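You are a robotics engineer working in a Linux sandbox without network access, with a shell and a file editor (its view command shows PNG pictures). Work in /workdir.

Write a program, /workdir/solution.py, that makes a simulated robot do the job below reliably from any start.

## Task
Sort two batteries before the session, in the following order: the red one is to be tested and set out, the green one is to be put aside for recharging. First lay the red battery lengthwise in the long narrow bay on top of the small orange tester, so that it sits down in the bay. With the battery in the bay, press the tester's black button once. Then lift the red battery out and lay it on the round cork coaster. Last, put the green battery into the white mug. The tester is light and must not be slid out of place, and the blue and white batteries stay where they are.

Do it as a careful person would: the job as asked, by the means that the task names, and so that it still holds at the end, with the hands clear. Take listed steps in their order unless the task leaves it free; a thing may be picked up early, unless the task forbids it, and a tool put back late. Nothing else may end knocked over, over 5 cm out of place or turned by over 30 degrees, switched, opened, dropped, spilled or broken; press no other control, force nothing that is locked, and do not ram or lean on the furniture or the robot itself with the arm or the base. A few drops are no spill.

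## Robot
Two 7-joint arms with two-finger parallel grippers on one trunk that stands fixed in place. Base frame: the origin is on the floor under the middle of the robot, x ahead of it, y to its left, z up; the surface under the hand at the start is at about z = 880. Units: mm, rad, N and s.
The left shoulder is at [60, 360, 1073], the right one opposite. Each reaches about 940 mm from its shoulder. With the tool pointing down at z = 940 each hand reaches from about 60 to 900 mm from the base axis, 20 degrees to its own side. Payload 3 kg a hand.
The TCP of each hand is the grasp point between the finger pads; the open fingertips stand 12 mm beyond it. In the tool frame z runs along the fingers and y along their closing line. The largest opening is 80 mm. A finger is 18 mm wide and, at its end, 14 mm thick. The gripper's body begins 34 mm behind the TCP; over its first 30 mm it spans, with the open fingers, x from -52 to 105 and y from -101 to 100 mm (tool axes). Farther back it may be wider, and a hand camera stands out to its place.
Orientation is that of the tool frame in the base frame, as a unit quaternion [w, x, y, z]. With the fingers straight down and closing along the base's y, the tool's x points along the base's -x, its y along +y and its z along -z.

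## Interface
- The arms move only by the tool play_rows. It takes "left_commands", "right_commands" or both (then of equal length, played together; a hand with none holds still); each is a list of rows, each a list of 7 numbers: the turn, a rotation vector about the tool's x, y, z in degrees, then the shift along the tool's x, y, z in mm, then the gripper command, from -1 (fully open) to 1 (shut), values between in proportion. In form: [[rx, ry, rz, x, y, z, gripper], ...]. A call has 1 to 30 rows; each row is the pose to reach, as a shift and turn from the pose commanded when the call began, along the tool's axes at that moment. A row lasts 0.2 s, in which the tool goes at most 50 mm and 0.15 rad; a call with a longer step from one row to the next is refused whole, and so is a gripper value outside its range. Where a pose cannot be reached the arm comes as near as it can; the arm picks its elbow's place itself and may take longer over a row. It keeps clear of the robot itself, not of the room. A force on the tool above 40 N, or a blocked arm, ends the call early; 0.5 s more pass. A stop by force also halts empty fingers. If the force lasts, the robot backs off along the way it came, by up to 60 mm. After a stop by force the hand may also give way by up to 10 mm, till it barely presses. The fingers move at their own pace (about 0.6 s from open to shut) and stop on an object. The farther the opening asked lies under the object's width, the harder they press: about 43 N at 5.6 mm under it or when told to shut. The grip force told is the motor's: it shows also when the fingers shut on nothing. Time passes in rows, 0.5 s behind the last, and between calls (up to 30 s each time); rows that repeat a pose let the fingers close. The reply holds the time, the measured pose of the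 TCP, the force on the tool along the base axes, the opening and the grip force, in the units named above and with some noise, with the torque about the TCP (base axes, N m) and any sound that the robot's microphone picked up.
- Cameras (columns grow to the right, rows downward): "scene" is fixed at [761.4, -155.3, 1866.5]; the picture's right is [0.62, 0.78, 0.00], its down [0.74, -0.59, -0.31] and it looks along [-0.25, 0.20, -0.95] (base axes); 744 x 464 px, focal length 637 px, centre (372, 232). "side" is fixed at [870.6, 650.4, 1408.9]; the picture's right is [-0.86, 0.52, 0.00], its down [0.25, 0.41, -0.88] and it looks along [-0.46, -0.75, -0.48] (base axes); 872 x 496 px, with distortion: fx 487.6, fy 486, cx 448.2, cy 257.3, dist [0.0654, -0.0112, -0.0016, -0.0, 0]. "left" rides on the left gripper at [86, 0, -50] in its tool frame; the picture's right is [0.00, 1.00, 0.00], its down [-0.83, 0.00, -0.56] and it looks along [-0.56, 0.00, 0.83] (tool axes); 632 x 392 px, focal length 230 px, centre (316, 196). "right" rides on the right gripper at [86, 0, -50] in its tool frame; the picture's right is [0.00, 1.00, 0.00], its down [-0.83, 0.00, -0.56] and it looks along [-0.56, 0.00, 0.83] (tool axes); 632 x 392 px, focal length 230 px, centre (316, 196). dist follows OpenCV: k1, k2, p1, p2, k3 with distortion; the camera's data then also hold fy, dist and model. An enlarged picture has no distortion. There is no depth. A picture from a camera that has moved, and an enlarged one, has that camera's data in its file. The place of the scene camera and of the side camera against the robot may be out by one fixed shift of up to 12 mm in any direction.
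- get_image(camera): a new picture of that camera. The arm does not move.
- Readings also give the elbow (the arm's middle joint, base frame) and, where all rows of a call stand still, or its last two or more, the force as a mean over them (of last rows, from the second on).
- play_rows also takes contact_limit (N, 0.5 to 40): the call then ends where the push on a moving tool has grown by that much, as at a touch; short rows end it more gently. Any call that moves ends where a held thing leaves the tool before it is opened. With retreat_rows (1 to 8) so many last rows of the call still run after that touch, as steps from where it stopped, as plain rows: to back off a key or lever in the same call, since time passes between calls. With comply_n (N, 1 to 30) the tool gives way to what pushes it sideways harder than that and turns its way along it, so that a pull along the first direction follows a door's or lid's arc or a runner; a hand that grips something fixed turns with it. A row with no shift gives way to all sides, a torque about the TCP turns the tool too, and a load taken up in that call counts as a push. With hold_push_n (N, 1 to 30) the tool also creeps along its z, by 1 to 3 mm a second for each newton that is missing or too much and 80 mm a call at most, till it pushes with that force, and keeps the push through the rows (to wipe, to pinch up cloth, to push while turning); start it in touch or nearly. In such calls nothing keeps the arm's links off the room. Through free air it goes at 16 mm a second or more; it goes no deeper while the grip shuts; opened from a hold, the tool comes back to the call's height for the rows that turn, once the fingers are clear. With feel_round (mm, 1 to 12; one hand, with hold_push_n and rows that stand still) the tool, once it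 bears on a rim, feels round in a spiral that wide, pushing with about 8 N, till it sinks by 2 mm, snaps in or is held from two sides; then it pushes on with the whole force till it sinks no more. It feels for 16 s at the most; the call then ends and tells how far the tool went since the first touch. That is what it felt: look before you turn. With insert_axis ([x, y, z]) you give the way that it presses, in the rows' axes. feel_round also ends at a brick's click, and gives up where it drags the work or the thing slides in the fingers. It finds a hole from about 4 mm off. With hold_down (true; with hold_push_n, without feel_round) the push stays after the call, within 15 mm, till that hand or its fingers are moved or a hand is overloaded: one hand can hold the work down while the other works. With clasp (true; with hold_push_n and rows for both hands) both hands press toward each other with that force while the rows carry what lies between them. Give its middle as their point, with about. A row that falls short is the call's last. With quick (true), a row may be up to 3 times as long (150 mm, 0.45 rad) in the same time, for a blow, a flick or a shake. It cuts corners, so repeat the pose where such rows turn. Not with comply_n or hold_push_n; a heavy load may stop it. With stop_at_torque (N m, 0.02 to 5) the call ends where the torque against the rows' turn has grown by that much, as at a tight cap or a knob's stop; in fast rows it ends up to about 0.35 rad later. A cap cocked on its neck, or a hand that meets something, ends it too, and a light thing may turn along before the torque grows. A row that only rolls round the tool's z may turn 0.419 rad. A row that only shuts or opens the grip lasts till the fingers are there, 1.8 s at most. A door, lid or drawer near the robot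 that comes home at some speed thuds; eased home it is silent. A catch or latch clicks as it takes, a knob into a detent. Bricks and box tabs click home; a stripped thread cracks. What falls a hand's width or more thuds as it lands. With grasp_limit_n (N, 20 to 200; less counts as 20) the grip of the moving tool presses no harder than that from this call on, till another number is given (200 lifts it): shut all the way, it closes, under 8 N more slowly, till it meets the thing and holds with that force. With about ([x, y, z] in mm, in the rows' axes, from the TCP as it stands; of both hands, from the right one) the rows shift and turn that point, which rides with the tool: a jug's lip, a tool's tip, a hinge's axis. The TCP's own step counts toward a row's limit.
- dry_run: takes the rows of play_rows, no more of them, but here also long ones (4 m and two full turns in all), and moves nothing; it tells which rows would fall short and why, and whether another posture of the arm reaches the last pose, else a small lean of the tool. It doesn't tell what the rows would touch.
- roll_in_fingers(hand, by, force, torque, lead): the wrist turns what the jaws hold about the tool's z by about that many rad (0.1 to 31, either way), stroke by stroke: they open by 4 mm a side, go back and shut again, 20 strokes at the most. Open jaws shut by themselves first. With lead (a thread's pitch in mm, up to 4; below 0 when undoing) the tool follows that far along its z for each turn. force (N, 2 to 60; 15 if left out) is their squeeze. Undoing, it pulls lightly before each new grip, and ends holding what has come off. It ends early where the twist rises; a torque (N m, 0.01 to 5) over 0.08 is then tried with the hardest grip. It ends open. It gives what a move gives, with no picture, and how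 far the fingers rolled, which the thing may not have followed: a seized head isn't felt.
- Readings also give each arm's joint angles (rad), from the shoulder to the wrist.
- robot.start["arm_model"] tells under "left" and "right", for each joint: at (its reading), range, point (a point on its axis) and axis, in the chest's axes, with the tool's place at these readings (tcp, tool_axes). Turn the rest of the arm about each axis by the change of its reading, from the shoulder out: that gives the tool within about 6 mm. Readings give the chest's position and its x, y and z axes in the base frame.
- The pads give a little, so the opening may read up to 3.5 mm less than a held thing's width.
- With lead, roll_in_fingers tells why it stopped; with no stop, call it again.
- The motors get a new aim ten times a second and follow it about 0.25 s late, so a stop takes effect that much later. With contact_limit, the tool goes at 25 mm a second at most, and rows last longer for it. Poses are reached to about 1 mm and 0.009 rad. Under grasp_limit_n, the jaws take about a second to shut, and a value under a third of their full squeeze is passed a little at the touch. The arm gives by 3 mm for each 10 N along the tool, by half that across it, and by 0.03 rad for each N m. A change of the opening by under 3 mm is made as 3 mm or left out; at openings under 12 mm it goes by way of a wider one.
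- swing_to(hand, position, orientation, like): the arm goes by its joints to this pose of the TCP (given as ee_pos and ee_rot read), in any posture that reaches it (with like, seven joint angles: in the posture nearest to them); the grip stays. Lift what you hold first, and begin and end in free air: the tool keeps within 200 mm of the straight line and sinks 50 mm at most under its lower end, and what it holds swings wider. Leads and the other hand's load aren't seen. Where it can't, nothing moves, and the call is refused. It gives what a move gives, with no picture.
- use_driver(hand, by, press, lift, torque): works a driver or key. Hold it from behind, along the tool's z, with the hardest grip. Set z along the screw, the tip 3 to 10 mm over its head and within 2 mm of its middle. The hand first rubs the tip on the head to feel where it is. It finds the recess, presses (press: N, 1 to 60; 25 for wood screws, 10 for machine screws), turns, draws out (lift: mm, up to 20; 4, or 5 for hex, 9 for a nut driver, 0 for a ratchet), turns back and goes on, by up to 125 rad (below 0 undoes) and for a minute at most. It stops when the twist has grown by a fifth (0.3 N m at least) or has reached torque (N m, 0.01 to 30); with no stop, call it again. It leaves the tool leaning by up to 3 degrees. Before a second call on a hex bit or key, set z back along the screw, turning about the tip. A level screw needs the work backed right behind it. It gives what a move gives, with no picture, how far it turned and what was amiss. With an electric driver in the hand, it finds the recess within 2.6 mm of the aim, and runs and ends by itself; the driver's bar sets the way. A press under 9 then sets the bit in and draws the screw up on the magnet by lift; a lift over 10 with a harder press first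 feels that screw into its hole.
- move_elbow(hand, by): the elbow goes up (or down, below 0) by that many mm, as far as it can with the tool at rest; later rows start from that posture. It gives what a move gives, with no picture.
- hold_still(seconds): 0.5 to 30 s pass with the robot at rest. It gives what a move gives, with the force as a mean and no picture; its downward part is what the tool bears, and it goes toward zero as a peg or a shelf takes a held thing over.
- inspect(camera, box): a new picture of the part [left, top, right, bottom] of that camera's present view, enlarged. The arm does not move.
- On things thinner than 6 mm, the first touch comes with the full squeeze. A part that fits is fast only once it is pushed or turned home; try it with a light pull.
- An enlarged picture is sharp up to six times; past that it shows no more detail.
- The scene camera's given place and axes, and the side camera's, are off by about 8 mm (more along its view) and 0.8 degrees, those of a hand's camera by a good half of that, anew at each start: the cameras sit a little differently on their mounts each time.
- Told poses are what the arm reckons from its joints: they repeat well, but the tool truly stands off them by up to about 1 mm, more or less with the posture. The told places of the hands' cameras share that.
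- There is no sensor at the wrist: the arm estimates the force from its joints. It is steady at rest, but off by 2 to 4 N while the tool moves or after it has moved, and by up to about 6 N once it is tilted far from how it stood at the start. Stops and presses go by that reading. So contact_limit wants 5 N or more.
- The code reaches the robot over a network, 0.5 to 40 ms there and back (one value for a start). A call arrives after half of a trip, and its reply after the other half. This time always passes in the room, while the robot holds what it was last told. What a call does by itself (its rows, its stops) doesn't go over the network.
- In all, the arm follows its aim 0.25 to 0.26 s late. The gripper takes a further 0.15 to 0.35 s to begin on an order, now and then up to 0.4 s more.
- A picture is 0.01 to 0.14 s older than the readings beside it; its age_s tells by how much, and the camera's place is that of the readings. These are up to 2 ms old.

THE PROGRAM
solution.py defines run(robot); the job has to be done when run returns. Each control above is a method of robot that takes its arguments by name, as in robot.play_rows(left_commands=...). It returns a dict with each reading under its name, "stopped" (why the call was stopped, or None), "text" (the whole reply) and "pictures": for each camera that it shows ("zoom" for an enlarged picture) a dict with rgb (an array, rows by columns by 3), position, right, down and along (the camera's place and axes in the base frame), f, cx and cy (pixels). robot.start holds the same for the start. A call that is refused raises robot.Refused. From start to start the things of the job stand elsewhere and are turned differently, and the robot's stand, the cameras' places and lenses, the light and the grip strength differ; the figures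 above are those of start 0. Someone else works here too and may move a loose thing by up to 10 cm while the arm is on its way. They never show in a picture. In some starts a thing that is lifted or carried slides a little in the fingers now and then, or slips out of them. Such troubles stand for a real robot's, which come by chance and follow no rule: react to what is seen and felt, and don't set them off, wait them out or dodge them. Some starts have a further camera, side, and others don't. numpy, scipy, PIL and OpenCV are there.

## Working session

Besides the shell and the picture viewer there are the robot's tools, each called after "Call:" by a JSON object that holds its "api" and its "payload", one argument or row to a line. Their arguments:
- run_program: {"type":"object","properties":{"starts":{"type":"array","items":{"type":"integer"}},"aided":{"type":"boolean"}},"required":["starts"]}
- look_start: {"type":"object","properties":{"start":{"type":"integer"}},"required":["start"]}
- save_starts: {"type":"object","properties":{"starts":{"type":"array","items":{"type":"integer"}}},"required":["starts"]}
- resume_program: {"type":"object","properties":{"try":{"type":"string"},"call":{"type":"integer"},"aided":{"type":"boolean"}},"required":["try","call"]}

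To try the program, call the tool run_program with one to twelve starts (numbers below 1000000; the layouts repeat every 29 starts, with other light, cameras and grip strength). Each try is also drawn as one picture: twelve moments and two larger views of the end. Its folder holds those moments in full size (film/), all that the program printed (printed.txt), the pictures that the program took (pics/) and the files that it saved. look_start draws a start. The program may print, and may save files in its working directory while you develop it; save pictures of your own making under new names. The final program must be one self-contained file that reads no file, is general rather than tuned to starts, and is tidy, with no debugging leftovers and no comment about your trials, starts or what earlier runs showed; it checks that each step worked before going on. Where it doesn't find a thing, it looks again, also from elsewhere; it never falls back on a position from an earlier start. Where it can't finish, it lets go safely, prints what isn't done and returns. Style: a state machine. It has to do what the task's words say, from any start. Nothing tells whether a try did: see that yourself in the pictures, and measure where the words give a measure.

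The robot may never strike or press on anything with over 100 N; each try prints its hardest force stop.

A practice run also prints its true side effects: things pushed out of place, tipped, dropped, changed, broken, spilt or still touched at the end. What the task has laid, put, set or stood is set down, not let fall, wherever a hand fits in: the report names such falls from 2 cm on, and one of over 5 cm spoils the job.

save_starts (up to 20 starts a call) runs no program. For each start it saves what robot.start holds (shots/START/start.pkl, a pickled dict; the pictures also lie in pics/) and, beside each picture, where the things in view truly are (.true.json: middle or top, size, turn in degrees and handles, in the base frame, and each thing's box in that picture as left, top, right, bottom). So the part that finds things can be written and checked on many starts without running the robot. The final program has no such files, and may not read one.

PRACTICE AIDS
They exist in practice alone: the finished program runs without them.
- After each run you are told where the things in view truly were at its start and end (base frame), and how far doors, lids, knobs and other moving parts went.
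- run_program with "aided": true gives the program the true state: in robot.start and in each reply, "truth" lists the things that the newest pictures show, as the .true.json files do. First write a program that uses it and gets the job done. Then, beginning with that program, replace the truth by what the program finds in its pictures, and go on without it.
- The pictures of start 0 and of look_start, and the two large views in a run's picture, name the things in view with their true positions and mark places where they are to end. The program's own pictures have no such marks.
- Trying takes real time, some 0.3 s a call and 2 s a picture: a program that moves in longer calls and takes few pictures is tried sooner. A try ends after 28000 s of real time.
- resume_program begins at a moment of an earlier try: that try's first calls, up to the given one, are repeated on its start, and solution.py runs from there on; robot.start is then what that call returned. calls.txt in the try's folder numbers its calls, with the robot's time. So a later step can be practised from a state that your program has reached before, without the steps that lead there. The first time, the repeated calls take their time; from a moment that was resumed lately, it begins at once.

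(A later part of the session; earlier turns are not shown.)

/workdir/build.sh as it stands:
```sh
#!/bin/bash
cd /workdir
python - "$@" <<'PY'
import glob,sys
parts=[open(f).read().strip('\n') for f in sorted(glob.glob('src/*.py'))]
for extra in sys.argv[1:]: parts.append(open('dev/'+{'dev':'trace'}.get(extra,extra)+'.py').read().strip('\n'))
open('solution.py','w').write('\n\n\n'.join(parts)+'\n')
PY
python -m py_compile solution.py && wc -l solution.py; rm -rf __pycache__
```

```bash
cd /workdir && ./build.sh && wc -l solution.py && sed -n 1,420p solution.py
```

```text
1452 solution.py
1452 solution.py
"""Tests the red battery, lays it on the coaster, and puts the green battery into the mug."""

from collections import Counter
from contextlib import suppress
from dataclasses import astuple, dataclass, replace
from itertools import combinations, product

import cv2
import numpy as np
from scipy.optimize import least_squares
from scipy.spatial.transform import Rotation

EX, EY, EZ = np.eye(3)


# ---------------------------------------------------------------- the things (mm)

TABLE = 880.0                          # first guess of the top; measured at the tester
RADIUS, LENGTH = 7.0, 50.0             # battery
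SLEEVE = (-24.3, 15.2)                 # its coloured part, from the middle towards the plus end
TESTER = np.array([37.5, 50.0, 24.0])  # half sides and height; its frame is on top, x towards "+"
BAY = np.array([0.0, 30.0, -8.0])      # middle of the bay's floor in that frame
BUTTON = np.array([-16.0, -16.0, 4.0])
COASTER_RADIUS, COASTER_HEIGHT = 50.0, 6.0
MUG_OUTER, MUG_INNER, MUG_HEIGHT, MUG_FLOOR = 40.1, 35.8, 95.0, 7.0
HEIGHT = {"red": RADIUS, "green": RADIUS, "tester": TESTER[2], "coaster": COASTER_HEIGHT, "mug": MUG_HEIGHT}
SPAN = {"red": 42, "green": 42, "tester": 72, "coaster": 68, "mug": 90}  # half of what a close look takes in
ROOM = {"red": 70, "green": 70, "tester": 110, "coaster": 100, "mug": 170}  # kept when laying aside
# log(R/G) and log(G/B), less those of the table
TINT = {"red": (0.58, 0.05), "green": (-0.54, 0.27), "tester": (0.40, 0.42), "coaster": (0.18, 0.33)}


# ---------------------------------------------------------------- geometry

def turn(vector):
    return Rotation.from_rotvec(vector).as_matrix()


def spin(angle):
    return turn([0.0, 0.0, angle])


def unit(vector):
    return vector / np.linalg.norm(vector)


def heading(yaw, pitch=0.0):
    return np.array([np.cos(yaw) * np.cos(pitch), np.sin(yaw) * np.cos(pitch), np.sin(pitch)])


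def wrap(angle):
    return (angle + np.pi) % (2 * np.pi) - np.pi


def level_distance(one, other):
    return np.linalg.norm((one - other)[:2])


@dataclass
class Thing:
    """centre: of a battery's body, else of the top. yaw and pitch point to the plus end."""
    kind: str
    centre: np.ndarray
    yaw: float = 0.0
    pitch: float = 0.0
    quality: float = 0.0
    handles: tuple = ()  # the ways in which a mug's handle may point

    @property
    def axis(self):
        return heading(self.yaw, self.pitch)

    def point(self, local):
        return self.centre + spin(self.yaw) @ local

    def local(self, points):
        return (points - self.centre) @ spin(self.yaw)

    def at_height(self, height, eye):
        """The thing moved along the line of sight to this height."""
        return replace(self, centre=eye + (self.centre - eye) * (height - eye[2]) / (self.centre[2] - eye[2]))


# ---------------------------------------------------------------- pictures and edges

@dataclass
class View:
    """A picture and the pinhole camera that took it (axes: rows right, down, along)."""
    rgb: np.ndarray
    position: np.ndarray
    axes: np.ndarray
    f: float
    centre: np.ndarray
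    hidden: tuple = ()  # convex outlines (pixels) of what stands in the way

    @classmethod
    def of(cls, picture):
        axes = np.array([picture["right"], picture["down"], picture["along"]], float)
        return cls(np.asarray(picture["rgb"], np.float32), np.array(picture["position"], float),
                   axes, picture["f"], np.array([picture["cx"], picture["cy"]]) - 0.5)

    def posed(self, position, axes):
        return replace(self, position=position, axes=axes)

    def shifted(self, change):
        """The same picture from a camera moved and turned along its own axes."""
        return self.posed(self.position + change[:3] @ self.axes, turn(change[3:]).T @ self.axes)

    def project(self, points):
        local = (points - self.position) @ self.axes.T
        return self.centre + self.f * local[..., :2] / np.maximum(local[..., 2:], 1e-3)

    def inside(self, pixels, margin=0):
        height, width = self.rgb.shape[:2]
        return np.all((pixels >= margin) & (pixels <= [width - 1 - margin, height - 1 - margin]), -1)

    def behind(self, corners):
        """The view without what a body with these corners hides."""
        outline = cv2.convexHull(np.clip(self.project(corners), -1e4, 1e4).astype(np.int32))
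        return replace(self, hidden=(*self.hidden, outline))

    def shows(self, pixels):
        free = np.ones(self.rgb.shape[:2], np.float32)
        for outline in self.hidden:
            cv2.fillConvexPoly(free, outline, 0)
        return self.inside(pixels, 4) & (sample(free, pixels) > 0.5).reshape(pixels.shape[:-1])

    def scale(self, point):
        """Pixels to the millimetre at this point."""
        return self.f / max((point - self.position) @ self.axes[2], 1.0)


def sample(image, pixels):
    pixels = np.clip(pixels, -1e4, 1e4).astype(np.float32)
    return cv2.remap(image, pixels[..., 0], pixels[..., 1], cv2.INTER_LINEAR,
                     borderMode=cv2.BORDER_REPLICATE)


def line_edge(start, end, count, inner):
    """Points along a straight edge, each with its tangent and the way to its brighter side."""
    start, end = np.array(start, float), np.array(end, float)
    points = start + np.linspace(0, 1, count)[:, None] * (end - start)
    return np.stack([points, np.tile(unit(end - start), (count, 1)), np.tile(inner, (count, 1))], 1)


def ring_edge(centre, radius, angles, sign, first=EX, second=EY):
    """As line_edge for a circle; sign is 1 where the outside is brighter."""
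    cos, sin = np.cos(angles)[:, None], np.sin(angles)[:, None]
    out = cos * first + sin * second
    return np.stack([centre + radius * out, cos * second - sin * first, sign * out], 1)


def placed(edges, rotation, shift):
    edges = edges @ rotation.T
    edges[:, 0] += shift
    return edges


def find_edges(view, image, edges, reach, least):
    """Seeks each model edge across its course; gives pixels, normals and which were found."""
    pixels = view.project(edges[:, 0])
    along = view.project(edges[:, 0] + 0.1 * edges[:, 1]) - pixels
    normals = along[:, ::-1] * [1, -1] / (np.linalg.norm(along, axis=1, keepdims=True) + 1e-9)
    bright = view.project(edges[:, 0] + 0.1 * edges[:, 2]) - pixels
    normals *= np.where((normals * bright).sum(1, keepdims=True) < 0, -1, 1)
    steps = np.arange(-np.ceil(reach) - 3, np.ceil(reach) + 4)
    profile = sample(image, pixels[:, None] + steps[None, :, None] * normals[:, None])
    rise = profile[:, 4:] - profile[:, :-4]
    best = 1 + np.argmax(rise[:, 1:-1] * (1 - 0.3 * (steps[3:-3] / steps[-1]) ** 2), 1)
    before, top, after = (rise[np.arange(len(best)), best + k] for k in (-1, 0, 1))
    offset = steps[2:-2][best] + np.clip(
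        0.5 * (after - before) / np.maximum(2 * top - before - after, 1e-9), -0.5, 0.5)
    found = (top > least) & (top >= np.maximum(before, after)) & view.shows(pixels)
    return pixels + offset[:, None] * normals, normals, found


def fit_edges(model, guess, spread, reaches, prior=None, slack=1.8):
    """Fits parameters so that model edges lie on picture edges.

    model(parameters) lists (view, image, edges, least step); spread is how far each parameter
    may be expected off the prior, reaches how far to seek in each round (pixels). Gives the
    parameters and, for each edge point, 1 if it agrees within slack, 0 if not, nan if out of sight.
    """
    guess, spread = np.array(guess, float), np.array(spread, float)
    prior = guess.copy() if prior is None else np.array(prior, float)

    def misses(parameters):
        pixels = np.concatenate([view.project(edges[:, 0]) for view, _, edges, _ in model(parameters)])
        return ((pixels - seen) * normals).sum(1)

    def cost(step):
        off = misses(prior + step * spread)[found]
        return np.concatenate([np.sign(off) * soft * np.sqrt(np.log1p((off / soft) ** 2)), step])

    for reach in reaches:
        seen, normals, found = map(np.concatenate, zip(*(
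            find_edges(view, image, edges, reach, least) for view, image, edges, least in model(guess))))
        soft = max(0.8, reach / 4)
        guess = prior + spread * least_squares(cost, (guess - prior) / spread + 1e-3, max_nfev=8).x
    sight = np.concatenate([view.shows(view.project(edges[:, 0])) for view, _, edges, _ in model(guess)])
    return guess, np.where(sight, found & (abs(misses(guess)) < slack), np.nan)


def share(agree):
    """The share of the edge points in sight that agree; 0 where hardly any are in sight."""
    return np.nansum(agree) / max(np.isfinite(agree).sum(), 0.35 * len(agree))


# ---------------------------------------------------------------- hand camera against the fingers

# Edges of one finger in the tool frame, y counted from the pad's face: ends, points, brighter side.
FINGER_EDGES = np.concatenate([
    line_edge([9.07, 9.34, 7.5], [9.07, 9.36, -4.0], 10, EY),
    line_edge([7.0, 7.98, -5.9], [-7.5, 8.26, -5.5], 10, EY),
    line_edge([6.7, 1.5, 11.33], [6.7, 8.0, 11.46], 6, EZ),
    line_edge([7.9, 10.3, 10.73], [7.9, 13.0, 10.71], 4, -EZ),
    line_edge([-8.81, 1.5, -5.28], [-8.81, 7.0, -5.42], 6, -EZ),
    line_edge([9.2, 14.26, 7.5], [9.2, 14.33, -4.0], 10, -EY),
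    line_edge([9.81, 15.88, -6.9], [9.81, 23.62, -19.0], 12, -EY),
    line_edge([-9.04, 8.92, -7.5], [-9.04, 14.18, -17.4], 10, EY)])


def finger_edges(opening):
    one = placed(FINGER_EDGES, np.eye(3), [0, opening / 2, 0])
    return np.concatenate([one, one * [1, -1, 1]])


def contrast(view, image, edges, moves, step):
    """For each move of the edges, the mean capped rise of the image across them."""
    points = edges[:, 0] + moves[:, None]
    bright, dark = (sample(image, view.project(points + side * step * edges[:, 2])) for side in (1, -1))
    return np.minimum(bright - dark, 0.6).mean(1)


def fit_mount(views, openings):
    """How the camera truly sits on the hand, from views of the fingers posed in the tool frame.

    Gives the change for View.shifted and the share of finger edges that bear it out.
    """
    images = [np.log(cv2.GaussianBlur(view.rgb[..., 2], (0, 0), 0.8) + 12) for view in views]
    shapes = [finger_edges(opening) for opening in openings]
    axis = np.arange(-16, 16.1, 1.25)
    shifts = np.stack(np.meshgrid(axis, axis, axis), -1).reshape(-1, 3)
    score = sum(contrast(view, cv2.GaussianBlur(image, (0, 0), 2), edges[::2], -shifts @ view.axes, 1.3)
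                for view, image, edges in zip(views, images, shapes))

    def model(change):
        return [(view.shifted(change), image, edges, 0.12) for view, image, edges in zip(views, images, shapes)]

    change, agree = fit_edges(model, [*shifts[np.argmax(score)], 0, 0, 0], [5] * 3 + [0.006] * 3,
                              [9, 6, 4, 3], prior=np.zeros(6))
    return change, share(agree)


# ---------------------------------------------------------------- rough search in a view from above

CELL = 2.0


def blurred(image, sigma):
    return cv2.GaussianBlur(image, (0, 0), sigma)


def colours(rgb):
    """Two log colour ratios and the log brightness."""
    red, green, blue = np.moveaxis(np.log(rgb + 8), -1, 0)
    return np.stack([red - green, green - blue, (red + green + blue) / 3], -1)


def flattened(view, middle, half):
    """The picture laid on the level plane through middle: grid points, colours, what is in sight."""
    x, y = np.meshgrid(*(np.arange(-side, side + 1, CELL) for side in half), indexing="ij")
    points = middle + np.stack([x, y, 0 * x], -1)
    pixels = view.project(points)
    smooth = blurred(view.rgb, np.clip(0.3 * CELL * view.scale(middle), 0.3, 4))
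    return points, colours(sample(smooth, pixels)), view.shows(pixels)


def likeness(colour, tint):
    """1 where the colour, taken against the table's, has this tint, down to 0."""
    tint = np.array(tint) / np.dot(tint, tint)
    along, across = colour[..., :2] @ tint, colour[..., :2] @ [tint[1], -tint[0]]
    return np.clip((along - 1.5 * abs(across) - 0.1) / 0.45, 0, 1).astype(np.float32)


def stencil(kind, yaw):
    """Weights: positive where the thing shows its tint, negative where that must be missing."""
    reach = {"tester": 76, "coaster": 66}.get(kind, 40)
    x, y = np.meshgrid(*[np.arange(-reach, reach + 1, CELL)] * 2, indexing="ij")
    u, v = x * np.cos(yaw) + y * np.sin(yaw), y * np.cos(yaw) - x * np.sin(yaw)

    def box(half_u, half_v, at_u=0, at_v=0):
        return (abs(u - at_u) <= half_u) & (abs(v - at_v) <= half_v)

    if kind == "tester":
        holes = box(9, 26, 16, -16) | box(7, 12, *BUTTON[:2])
        parts = [(1, box(34, 47) & ~holes & ~box(27, 9, *BAY[:2])), (-0.5, holes),
                 (-0.5, box(50, 62) & ~box(39, 52))]
    elif kind == "coaster":
        out = np.hypot(x, y)
        parts = [(1, out < 47), (-1.5, (out > 53) & (out < 66))]
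    else:
        middle = np.mean(SLEEVE)
        parts = [(1, box(18, 6, middle)), (-2, box(31, 19, middle) & ~box(23, 11, middle))]
    return sum(weight * part / part.sum() for weight, part in parts).astype(np.float32)


def rim_score(colour, sight):
    """How well each cell is the middle of a bright, untinted ring of the mug's size."""
    light = colour[..., 2]
    plain = np.clip(2 - np.linalg.norm(colour[..., :2], axis=-1) / 0.15, 0, 1) * sight
    grid = np.stack(np.meshgrid(*map(np.arange, light.shape[::-1])), -1)
    score = 0
    for angle in np.linspace(0, 2 * np.pi, 32, endpoint=False):
        inner, rim, outer = (grid + radius / CELL * heading(angle)[:2] for radius in (32, 38, 44))
        rise = sum(np.clip((sample(light, rim) - sample(light, side)) / 0.1, -1, 1) for side in (inner, outer))
        score = score + rise * sample(plain, rim) / 64
    return score


def candidates(view, table_colour, kind, middle, half, least):
    """The likeliest places of a thing at the height of middle, best first."""
    points, colour, sight = flattened(view, middle, half)
    colour = colour - table_colour
    if kind == "mug":
        yaws, scores = [0.0], rim_score(colour, sight)[None]
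    else:
        yaws = {"tester": np.radians(np.arange(0, 360, 7.5)), "coaster": [0.0]}.get(
            kind, np.radians(np.arange(0, 180, 7.5)))
        like = likeness(colour, TINT[kind]) * sight
        scores = np.array([cv2.filter2D(like, -1, stencil(kind, yaw), borderType=cv2.BORDER_CONSTANT)
                           for yaw in yaws])
    best, found = scores.max(0), []
    while len(found) < 3 and best.max() > least:
        cell = np.unravel_index(np.argmax(best), best.shape)
        found.append(Thing(kind, points[cell], yaws[np.argmax(scores[:, cell[0], cell[1]])], quality=best[cell]))
        best[np.linalg.norm(points - points[cell], axis=-1) < 40] = 0
    return found


# ---------------------------------------------------------------- exact fits in an enlarged view

FAIR_FIT = 0.6  # the quality from which a fit is believed


def reaches(view, point, millimetres):
    return [max(3.0, reach * view.scale(point)) for reach in millimetres]


def sleeve_edges(centre, axis, eye):
    """The outline of a battery's coloured part as seen from the eye: two sides, then two ends."""
    towards = eye - centre - (eye - centre) @ axis * axis
    lean = min(RADIUS / np.linalg.norm(towards), 0.9)
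    towards = unit(towards)
    side = np.cross(axis, towards)
    edges = []
    for sign in (1, -1):
        out = lean * towards + sign * np.sqrt(1 - lean ** 2) * side
        start, end = (centre + RADIUS * out + at * axis for at in (SLEEVE[0] + 2, SLEEVE[1] - 2))
        edges.append(line_edge(start, end, 16, -out))
    for at, sign in zip(SLEEVE, (1, -1)):
        arc = ring_edge(centre + at * axis, RADIUS, np.linspace(-0.9, 0.9, 8), 0, towards, side)
        arc[:, 2] = sign * axis
        edges.append(arc)
    return np.concatenate(edges)


def sleeve_image(view, kind, point):
    """Bright on the battery's colour, dark on grey, orange and cork; its lettering is closed up."""
    colour = colours(blurred(view.rgb, 1.0))
    size = 2 * int(0.9 * view.scale(point)) + 1
    image = (colour[..., 0] - colour[..., 1]) * (1 if kind == "red" else -1)
    return cv2.morphologyEx(image, cv2.MORPH_CLOSE, cv2.getStructuringElement(cv2.MORPH_ELLIPSE, (size, size)))


def fit_sleeve(view, guess, spread, sought=(6, 4, 2, 1, 0.7)):
    image = sleeve_image(view, guess.kind, guess.centre)

    def model(p):
        return [(view, image, sleeve_edges(p[:3], heading(*p[3:]), view.position), 0.08)]

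    p, agree = fit_edges(model, [*guess.centre, guess.yaw, guess.pitch], spread,
                         reaches(view, guess.centre, sought), slack=max(1.8, 1.0 * view.scale(guess.centre)))
    return Thing(guess.kind, p[:3], p[3], p[4], min(0.2 + share(agree[:32]), 0.1 + share(agree[32:])))


def cap_darkness(view, battery):
    """How much darker the place of the black cap is than the sleeve."""
    towards = view.position - battery.centre
    towards = unit(towards - towards @ battery.axis * battery.axis)
    round_it = ring_edge(np.zeros(3), RADIUS, np.linspace(-1, 1, 9), 0, towards, np.cross(battery.axis, towards))
    cap, sleeve = (np.percentile(colours(sample(view.rgb, view.project(
        battery.centre + round_it[:, 0] + np.linspace(*span, 9)[:, None, None] * battery.axis)))[..., 2], 20)
        for span in ((SLEEVE[1] + 1.5, 22), (SLEEVE[0] + 2, SLEEVE[1] - 2)))
    return sleeve - cap


def fit_battery(view, guess):
    """By its coloured part; the black cap tells the plus end."""
    one = fit_sleeve(view, replace(guess, pitch=0.0), [10, 10, 8, 0.3, 0.005])
    other = replace(one, centre=one.centre + sum(SLEEVE) * one.axis, yaw=wrap(one.yaw + np.pi), pitch=-one.pitch)
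    return max(one, other, key=lambda battery: cap_darkness(view, battery))


# The tester's four screws and its display, in its own frame.
TESTER_EDGES = np.concatenate(
    [ring_edge(np.array([x, y, 0.24]), 2.08, np.linspace(0, 2 * np.pi, 12, endpoint=False), -1)
     for x in (31.33, -31.33) for y in (43.84, -43.84)]
    + [line_edge([6, -41, 0.27], [6, 9, 0.27], 14, EX), line_edge([26, -41, 0.27], [26, 9, 0.27], 14, -EX),
       line_edge([8, -43, 0.27], [24, -43, 0.27], 8, EY), line_edge([8, 11, 0.27], [24, 11, 0.27], 8, -EY)])


def fit_tester(view, guess):
    red, green, _ = np.moveaxis(blurred(view.rgb, 0.8), -1, 0)
    image = (green - red) / (red + green + 10)

    def model(p):
        return [(view, image, placed(TESTER_EDGES, spin(p[3]), p[:3]), 0.03)]

    p, agree = fit_edges(model, [*guess.centre, guess.yaw], [10, 10, 8, 0.2],
```

```bash
cd /workdir; ls runs | tail -20
```

```text
018_start79
019_start32
019_start33
019_start34
019_start35
019_start36
019_start37
020_start38
020_start39
020_start40
020_start41
020_start42
020_start44
021_start40
022_start38
022_start40
022_start45
022_start46
022_start47
022_start48
```

```bash
cd /workdir && sed -n 420,900p solution.py
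```

```text
    p, agree = fit_edges(model, [*guess.centre, guess.yaw], [10, 10, 8, 0.2],
                         reaches(view, guess.centre, (6, 4, 2.5, 1.5, 1)))
    return Thing("tester", p[:3], p[3], quality=share(agree))


def fit_coaster(view, guess):
    colour = colours(blurred(view.rgb, max(1.0, 0.6 * view.scale(guess.centre))))
    image = colour[..., 0] + colour[..., 1]
    ring = ring_edge(np.zeros(3), COASTER_RADIUS, np.linspace(0, 2 * np.pi, 60, endpoint=False), -1)
    ring[ring[:, 0] @ (view.position - guess.centre) > COASTER_RADIUS ** 2, 0, 2] = -COASTER_HEIGHT

    def model(p):
        return [(view, image, placed(ring, np.eye(3), p), 0.06)]

    p, agree = fit_edges(model, guess.centre, [10, 10, 5], reaches(view, guess.centre, (8, 4, 2)),
                         slack=max(1.8, 1.2 * view.scale(guess.centre)))
    return Thing("coaster", p, quality=share(agree))


def handle_ways(view, top):
    """The ways in which a mug's handle may point; only from above does it show, as a pale stub."""
    ways = np.radians(np.arange(0, 360, 4))
    if level_distance(view.position, top) > 0.25 * (view.position[2] - top[2]):
        return tuple(ways)
    colour = colours(blurred(view.rgb, 1.0))
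    image = colour[..., 2] - np.linalg.norm(colour[..., :2] - np.median(colour[..., :2], (0, 1)), axis=-1)
    crest = ring_edge(46 * EX - 41 * EZ, 1, np.linspace(0.5, 1.4, 12), 0, 24.5 * EX, 29.5 * EZ)[:, 0]
    left, middle, right = (sample(image, view.project(np.array(
        [top + (crest + aside * EY) @ spin(way).T for way in ways]))) for aside in (10, 0, -10))
    scores = np.clip((middle - np.maximum(left, right)) / 0.15, -1, 1).mean(1)
    return tuple(ways[scores > scores.max() - 0.2])


def fit_mug(view, guess):
    """By the inner edge of its rim, and by the outer edge where no wall shows beyond it."""
    image = colours(blurred(view.rgb, max(1.0, 0.4 * view.scale(guess.centre))))[..., 2]
    angles = np.linspace(0, 2 * np.pi, 60, endpoint=False)
    outer = ring_edge(-0.5 * EZ, MUG_OUTER, angles, -1)
    rim = np.concatenate([ring_edge(-0.5 * EZ, MUG_INNER, angles, 1),
                          outer[outer[:, 0] @ (view.position - guess.centre) < MUG_OUTER ** 2]])

    def model(p):
        return [(view, image, placed(rim, np.eye(3), p), 0.04)]

    p, agree = fit_edges(model, guess.centre, [10, 10, 5], reaches(view, guess.centre, (4, 2.5, 1.5, 1.5)),
                         slack=max(1.8, 0.8 * view.scale(guess.centre)))
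    return Thing("mug", p, quality=share(agree), handles=handle_ways(view, p))


def rim_is_in_place(view, mug):
    """For a camera just above the mug, to which only the near edge of the rim shows clearly."""
    image = colours(blurred(view.rgb, 1.0))[..., 2]
    x, y, _ = view.position - mug.centre
    arc = ring_edge(np.zeros(3), MUG_INNER + 0.7, np.arctan2(y, x) + np.linspace(-1, 1, 30), 1)

    def model(p):
        return [(replace(view, hidden=()), image, placed(arc, np.eye(3), p), 0.1)]

    p, agree = fit_edges(model, mug.centre, [3, 3, 0.3], reaches(view, mug.centre, (4, 2, 1.5)),
                         slack=0.6 * view.scale(mug.centre))
    return share(agree) > 0.55 and level_distance(p, mug.centre) < 6


FIT = {"red": fit_battery, "green": fit_battery, "tester": fit_tester, "coaster": fit_coaster, "mug": fit_mug}


# ---------------------------------------------------------------- cameras and hands

DOWN = np.diag([-1.0, 1.0, -1.0])
TIP = 12.4            # fingertips beyond the TCP
TOUCH = 6.0           # N
HELD_WIDTH = {"end": LENGTH - 1, "side": 2 * RADIUS - 1}


class Setback(Exception):
    """A step did not work out."""


class NoRoom(Setback):
    """No pose of a hand fits between the things."""


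@dataclass
class Pose:
    """The fingers point down, turned by yaw, then tilted about their closing line."""
    position: np.ndarray
    yaw: float = 0.0
    tilt: float = 0.0

    @property
    def rotation(self):
        return spin(self.yaw) @ DOWN @ turn(self.tilt * EY)

    def point(self, local):
        return self.position + local @ self.rotation.T

    def bringing(self, local, point):
        """The pose, turned like this one, that brings a point of the tool to the given one."""
        return replace(self, position=point - self.rotation @ local)

    def raised(self, by):
        return replace(self, position=self.position + by * EZ)

    def at_height(self, height):
        return self.raised(height - self.position[2])

    def towards(self, goal, part):
        return Pose(*(mine + part * (its - mine) for mine, its in zip(astuple(self), astuple(goal))))

    def gap(self, other):
        """The level distance and the turn between two poses."""
        return (np.linalg.norm((other.position - self.position)[:2]),
                np.hypot(wrap(other.yaw - self.yaw), other.tilt - self.tilt))


def block(low, high, spacing):
    """Points on the faces of a box."""
    sides = [np.linspace(a, b, int((b - a) / spacing) + 2) for a, b in zip(low, high)]
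    points = np.stack(np.meshgrid(*sides), -1).reshape(-1, 3)
    return points[((points == low) | (points == high)).any(1)]


FINGER_PARTS = [block([-9, 0, -6], [9, 14.3, TIP], 5), block([-10, 8, -34], [10, 26, -12], 8)]
HAND_BODY = np.concatenate([block([-26, -102, -60], [26, 102, -34], 10),
                            block([-33, -102, -110], [33, 102, -60], 12),
                            block([-53, -19, -100], [116, 19, -41], 10),  # with the camera
                            block([-50, -102, -190], [50, 102, -110], 20)])


def finger_parts(opening):
    return [(part + opening / 2 * EY) * [1, side, 1] for side in (1, -1) for part in FINGER_PARTS]


class Camera:
    """A camera that stands fixed."""

    def __init__(self, robot, name):
        self.robot, self.name = robot, name
        self.first = View.of(robot.start["pictures"][name])
        _, colour, sight = flattened(self.first, np.array([720, 0, TABLE]), (170, 600))
        self.table_colour = np.median(colour[sight], 0)

    def corrected(self, view):
        return view

    def outlook(self):
        """The camera as it stands now, with an old picture."""
        return self.first

    def picture(self):
        return self.corrected(View.of(self.robot.get_image(camera=self.name)["pictures"][self.name]))

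    def enlarge(self, points):
        """An enlarged picture, as it is told, of the part of the view that holds the points."""
        pixels = self.outlook().project(points)
        size = np.array(self.first.rgb.shape[1::-1])
        low, high = np.clip(pixels.min(0), 0, size), np.clip(pixels.max(0), 0, size)
        half = size * np.clip(((high - low) / size).max(), 1 / 6, 1) / 2
        middle = np.clip((low + high) / 2, half, size - half)
        box = [int(round(edge)) for edge in (*(middle - half), *(middle + half))]
        return View.of(self.robot.inspect(camera=self.name, box=box)["pictures"]["zoom"])

    def close_up(self, point, span):
        ring = ring_edge(point, span, np.linspace(0, 2 * np.pi, 12), 0)[:, 0]
        return self.corrected(self.enlarge(ring))


class Hand(Camera):
    """An arm with its gripper and the camera on it."""

    def __init__(self, robot, name):
        super().__init__(robot, name)
        self.side = 1 if name == "left" else -1
        self.shoulder = np.array([60.0, self.side * 360.0, 1073.0])
        self.rest = Pose(np.array([480.0, self.side * 420.0, 1230.0]))
        self.reply = robot.start
        self.opening = 80.0
        self.mount = ((self.first.position - self.position) @ self.rotation, self.first.axes @ self.rotation)
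        self.change = np.zeros(6)
        self.load = None  # the battery between the fingers, in the tool frame
        self.grip = None  # "end" or "side"

    def reading(self, name):
        return np.array(self.reply[f"{self.name}_{name}"], float)

    @property
    def position(self):
        return self.reading("ee_pos")

    @property
    def rotation(self):
        return Rotation.from_quat(np.roll(self.reading("ee_rot"), -1)).as_matrix()

    @property
    def pose(self):
        axes = self.rotation
        return self.unwound(Pose(self.position, np.arctan2(-axes[0, 1], axes[1, 1]),
                                 np.arctan2(axes[2, 0], -axes[2, 2])))

    def twist(self, pose):
        """About how far the last joint stands from the middle of its range."""
        out = pose.position - self.shoulder
        return wrap(pose.yaw - np.arctan2(out[1], out[0]) + self.side * np.pi / 4)

    def unwound(self, pose):
        """The pose with its yaw counted so that a turn to it stays within the last joint's range."""
        twist = self.twist(pose)
        return replace(pose, yaw=wrap(pose.yaw - twist) + twist)

    def strain(self, pose):
        """0 for an easy pose, growing near the arm's limits, infinite beyond them."""
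        along = pose.rotation[:, 2]
        wrist = pose.position - 207 * along - self.shoulder
        stretch = np.linalg.norm(wrist - 88 * unit(wrist - wrist @ along * along))
        twist = abs(self.twist(pose))
        if stretch > 714 or twist > 2.7:
            return np.inf
        return max(0, stretch - 680) / 10 + max(0, twist - 2.2) * 4

    def corrected(self, view):
        view = view.shifted(self.change)
        parts = finger_parts(float(self.reading("width")) - 1)
        if self.load:
            parts.append(self.load.centre + block([-8, -8, -8], [8, 8, 8], 16)
                         + np.array([-19, 19])[:, None, None] * self.load.axis)
        for part in parts:
            view = view.behind(self.position + part.reshape(-1, 3) @ self.rotation.T)
        return view

    def outlook(self):
        place, axes = self.mount
        return self.first.posed(self.position + self.rotation @ place, axes @ self.rotation.T).shifted(self.change)

    def between_fingers(self, low, high):
        """An enlarged picture of a box of the tool frame, with the camera posed in that frame."""
        return self.enlarge(self.position + block(low, high, 200) @ self.rotation.T).posed(*self.mount)

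    def calibrate(self):
        views, openings = [], []
        for opening in (14, 80):
            self.open_to(opening)
            views.append(self.between_fingers([-18, -opening / 2 - 36, -22], [18, opening / 2 + 36, 24]))
            openings.append(float(self.reading("width")))
        change, quality = fit_mount(views, openings)
        if quality < 0.55:
            raise Setback(f"the {self.name} camera does not make out its fingers")
        self.change = change

    def check_load(self):
        """Measures how the battery sits between the fingers now."""
        view = self.between_fingers(self.load.centre - [32, 34, 12], self.load.centre + [32, 34, 12])
        spread = [2, 0.1, 2, 0.01, 0.01] if self.grip == "end" else [3, 0.1, 2, 0.01, 0.15]
        load = fit_sleeve(view.shifted(self.change), self.load, spread, (8, 5, 3, 1.5, 0.7))
        if load.quality > FAIR_FIT:
            self.load = load
        elif self.grip == "end":  # a grip on the sides hides much of it, but keeps it in line
            raise Setback(f"the {load.kind} battery sits askew in the fingers")

    def play(self, poses, **options):
        """Goes through the poses, a row each; tells whether the call was stopped."""
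        axes, grip = self.rotation, 1 - self.opening / 40
        rows = [[*np.degrees(Rotation.from_matrix(axes.T @ rotation).as_rotvec()), *(shift @ axes), grip]
                for shift, rotation in poses]
        self.reply = self.robot.play_rows(**{f"{self.name}_commands": np.array(rows).tolist()}, **options)
        if self.load and abs(self.reading("width") - HELD_WIDTH[self.grip]) > 4:
            kind, self.load = self.load.kind, None
            raise Setback(f"the {kind} battery slipped from the fingers")
        return bool(self.reply["stopped"])

    def open_to(self, opening):
        self.opening = float(opening)
        self.play([(np.zeros(3), self.rotation)] * 4)

    def shift(self, way, step, **options):
        """A straight move from the pose last commanded; tells whether it was stopped."""
        count = int(np.clip(np.ceil(np.linalg.norm(way) / step), 1, 29))
        parts = [*np.arange(1, count + 1) / count, 1]
        return self.play([(part * way, self.rotation) for part in parts], **options)

    def go(self, goal):
        """Moves through free air, easing in and out, more slowly with a load."""
        goal, pace = self.unwound(goal), 22.0 if self.load else 42.0

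        def rows_to(end):
            start = self.pose
            swing = np.hypot(end.yaw - start.yaw, end.tilt - start.tilt)
            return np.pi / 2 * max(np.linalg.norm(end.position - start.position) / pace, swing / 0.12)

        for _ in range(6):
            start, legs = self.pose, int(rows_to(goal) / 26) + 1
            end = start.towards(goal, 1 / legs)
            parts = (1 - np.cos(np.linspace(0, np.pi, min(int(rows_to(end)) + 3, 30))[1:])) / 2
            poses = [start.towards(end, part) for part in (*parts, 1)]
            if self.play([(pose.position - start.position, pose.rotation) for pose in poses]):
                raise Setback(f"the {self.name} arm was stopped: {self.reply['stopped']}")
            if legs == 1:
                break
        if np.linalg.norm(self.position - goal.position) > 8 or self.pose.gap(goal)[1] > 0.06:
            raise Setback(f"the {self.name} arm falls short")

    def align(self, goal):
        """Takes out what is left of the level error, at the present height."""
        for _ in range(3):
            distance, swing = self.pose.gap(goal)
            if distance > 0.45 or swing > 0.012:
                self.go(goal.at_height(self.position[2]))

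    def lower(self, height):
        """Feels its way straight down and tells whether it got there; a stop counts once it repeats."""
        stop = np.inf
        while self.position[2] > height + 1.5 and self.shift(
                (height - self.position[2]) * EZ, 4.0, contact_limit=TOUCH):
            if stop - self.position[2] < 2:
                return self.position[2] < height + 3
            stop = self.position[2]
        return True

    def touch_down(self, goal):
        """Comes down gently on what is expected at this pose; tells how much higher it was met."""
        height = goal.position[2]
        if self.lower(height + 8):
            self.align(goal)
            self.shift((height - 7 - self.position[2]) * EZ, 1.2, contact_limit=TOUCH)
        return self.position[2] - height

    def ease_off(self):
        """Lifts the fingertips just clear, so that they do not drag what they stand on."""
        height = self.position[2] + 0.35
        for _ in range(4):
            if self.position[2] < height:
                self.shift(0.7 * EZ, 1)

    def let_go(self, room):
        """Opens by so much and draws the fingers up from the battery."""
        self.load = None
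        self.open_to(self.reading("width") + room)
        self.shift(35 * EZ, 7.0)


# ---------------------------------------------------------------- what stands where

SEARCH_MIDDLE, SEARCH_HALF = np.array([640.0, 0.0]), (280, 760)
MARGINS = ((16, 0.0), (9, 1.0), (5, 2.5), (2.5, 5.0))  # room beside the hand, and the cost of so little


class Table:
    """The things as they were last seen."""

    def __init__(self):
        self.height = TABLE
        self.things = {}

    def support(self, point):
        """The height on which a battery at this place lies."""
        tester, coaster, mug = (self.things.get(kind) for kind in ("tester", "coaster", "mug"))
        if tester and np.all(abs(tester.local(point)[:2]) < TESTER[:2]):
            in_bay = np.all(abs(tester.local(point) - BAY)[:2] < [8, 6])
            return tester.centre[2] + in_bay * BAY[2]
        for thing, radius, height in ((coaster, COASTER_RADIUS, COASTER_HEIGHT), (mug, MUG_INNER, MUG_FLOOR)):
            if thing and level_distance(point, thing.centre) < radius:
                return self.height + height
        return self.height

    def grounded(self, thing, eye):
        """The thing at the height that its place calls for; None if its size in the picture denies it."""
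        if thing.kind == "tester":
            options = [thing]
        elif thing.kind in ("coaster", "mug"):
            options = [thing.at_height(self.height + HEIGHT[thing.kind], eye)]
        else:
            levels = self.height + RADIUS + np.array([0, COASTER_HEIGHT, TESTER[2] + BAY[2], TESTER[2]])
            options = [thing.at_height(level, eye) for level in levels]
            options = [option for option in options
                       if abs(self.support(option.centre) + RADIUS - option.centre[2]) < 3] or options
        best = min(options, key=lambda option: abs(option.centre[2] - thing.centre[2]))
        return best if abs(best.centre[2] - thing.centre[2]) < 6 + 0.06 * (eye[2] - best.centre[2]) else None

    def skyline(self, points, margin, without):
        """The height of whatever known stands within the margin of each point."""
        heights = np.full(len(points), self.height)

        def stands(distance, top):
            np.maximum(heights, np.where(distance < margin, top, 0), out=heights)

        def box(local, half):
            return np.linalg.norm(np.maximum(abs(local[:, :2]) - half, 0), axis=1)

        for kind, thing in self.things.items():
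            local, top = thing.local(points), thing.centre[2]
            if kind in without:
                continue
            if kind == "tester":
                stands(box(local, TESTER[:2]), top)
                stands(box(local - BUTTON, [7.5, 13]), top + 2 * BUTTON[2])
            elif kind == "coaster":
                stands(box(local, 0) - COASTER_RADIUS, top)
            elif kind == "mug":
                stands(box(local, 0) - MUG_OUTER, top)
                for way in thing.handles:
                    stands(box(local @ spin(way) - 58 * EX, [19, 9]), top - 4)
            else:
                stands(box(local, [LENGTH / 2, RADIUS]), top + RADIUS)
        return heights

    def floor(self, pose, opening, margin, without):
        """The lowest heights of the TCP that the fingers, and the hand's body, allow at this pose."""
        fingers, body = pose.point(np.concatenate(finger_parts(opening))), pose.point(HAND_BODY)
        return [pose.position[2] + (self.skyline(points, room, without) + above - points[:, 2]).max()
                for points, room, above in ((fingers, 0.6 * margin, 0), (body, margin, 8))]

    def note(self, thing):
        """What two looks tell of the handle of a mug that has not moved is put together."""
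        before = self.things.get(thing.kind)
        if before and level_distance(before.centre, thing.centre) < 12:
            thing.handles = tuple(way for way in thing.handles if way in before.handles) or thing.handles
        self.things[thing.kind] = thing
        return thing

    def sight(self, camera, guess):
        """Takes a close look at the place; gives the thing if it is there."""
        kind, outlook = guess.kind, camera.outlook()
        if not outlook.inside(outlook.project(guess.centre), 10):
            return None
        view = camera.close_up(guess.centre, SPAN[kind])
        nearby = candidates(view, camera.table_colour, kind, guess.centre, [SPAN[kind] + 20] * 2, 0.3)
        thing = max((FIT[kind](view, start) for start in (guess, *nearby[:1])), key=lambda fit: fit.quality)
        return self.grounded(thing, view.position) if thing.quality > FAIR_FIT else None

    def seek(self, camera, kind):
        """Looks for the thing where it was, then all over what the camera sees."""
        def guesses():
            if kind in self.things:
                yield self.things[kind]
            middle = np.array([*SEARCH_MIDDLE, self.height + HEIGHT[kind]])
            yield from candidates(camera.picture(), camera.table_colour, kind, middle, SEARCH_HALF, 0.42)

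        return next(filter(None, (self.sight(camera, guess) for guess in guesses())), None)

    def seated(self, battery):
        """Whether the battery lies down in the bay."""
        tester = self.things["tester"]
        off = abs(tester.local(battery.centre) - BAY - RADIUS * EZ)
        return np.all(off < [2.6, 2.4, 3]) and abs(np.sin(battery.yaw - tester.yaw)) < 0.07


# ---------------------------------------------------------------- choosing how to take and where to put

HOVER = 38.0       # over a thing, for the last look at it
MUG_DEPTH = 24.0   # of the fingertips under the rim; deeper, the fingers are too wide
MUG_SHIFT = 55.0   # how far the mug is set aside where it leaves no room
DETOUR = 14.0      # the cost of laying a battery aside to take it anew
ROUND = np.radians(np.arange(0, 360, 15))
TILTS = (0.0, 0.15, -0.15, 0.3, -0.3, 0.45, -0.45, 0.6, -0.6)
# For each grip: how far the battery's middle lies beyond the TCP, the hand's yaw against the
# battery's, the openings, and the ways of being off: a shift from its middle, and a skew that the
# closing fingers take out.
GRIPS = {"end": (10.3, (np.pi / 2, -np.pi / 2), (66, 58), [*product((0, 3, -3, 6, -6), (0, 0.12, -0.12))]),
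         "side": (9.0, (0.0, np.pi), (32, 22),
                  [*product((0, 6, -6), (0, 0.25, -0.25, 0.5, -0.5)), (16, 0), (-16, 0)])}


@dataclass
class Plan:
    cost: float
    hand: Hand
    pose: Pose
    opening: float = 0.0
    grip: str = ""
    by_touch: bool = False  # the fingertips have to stand on what the battery lies in


class Planner:
    """Weighs poses by reach, room and the way there; what failed before counts against its like."""

    def __init__(self, table, hands):
        self.table, self.hands = table, hands
        self.failed = []  # plans
        self.bumped = []  # poses above which the fingers met something unknown

    def effort(self, hand, pose):
        high = pose.at_height(max(pose.position[2] + HOVER, self.table.height + 80))
```

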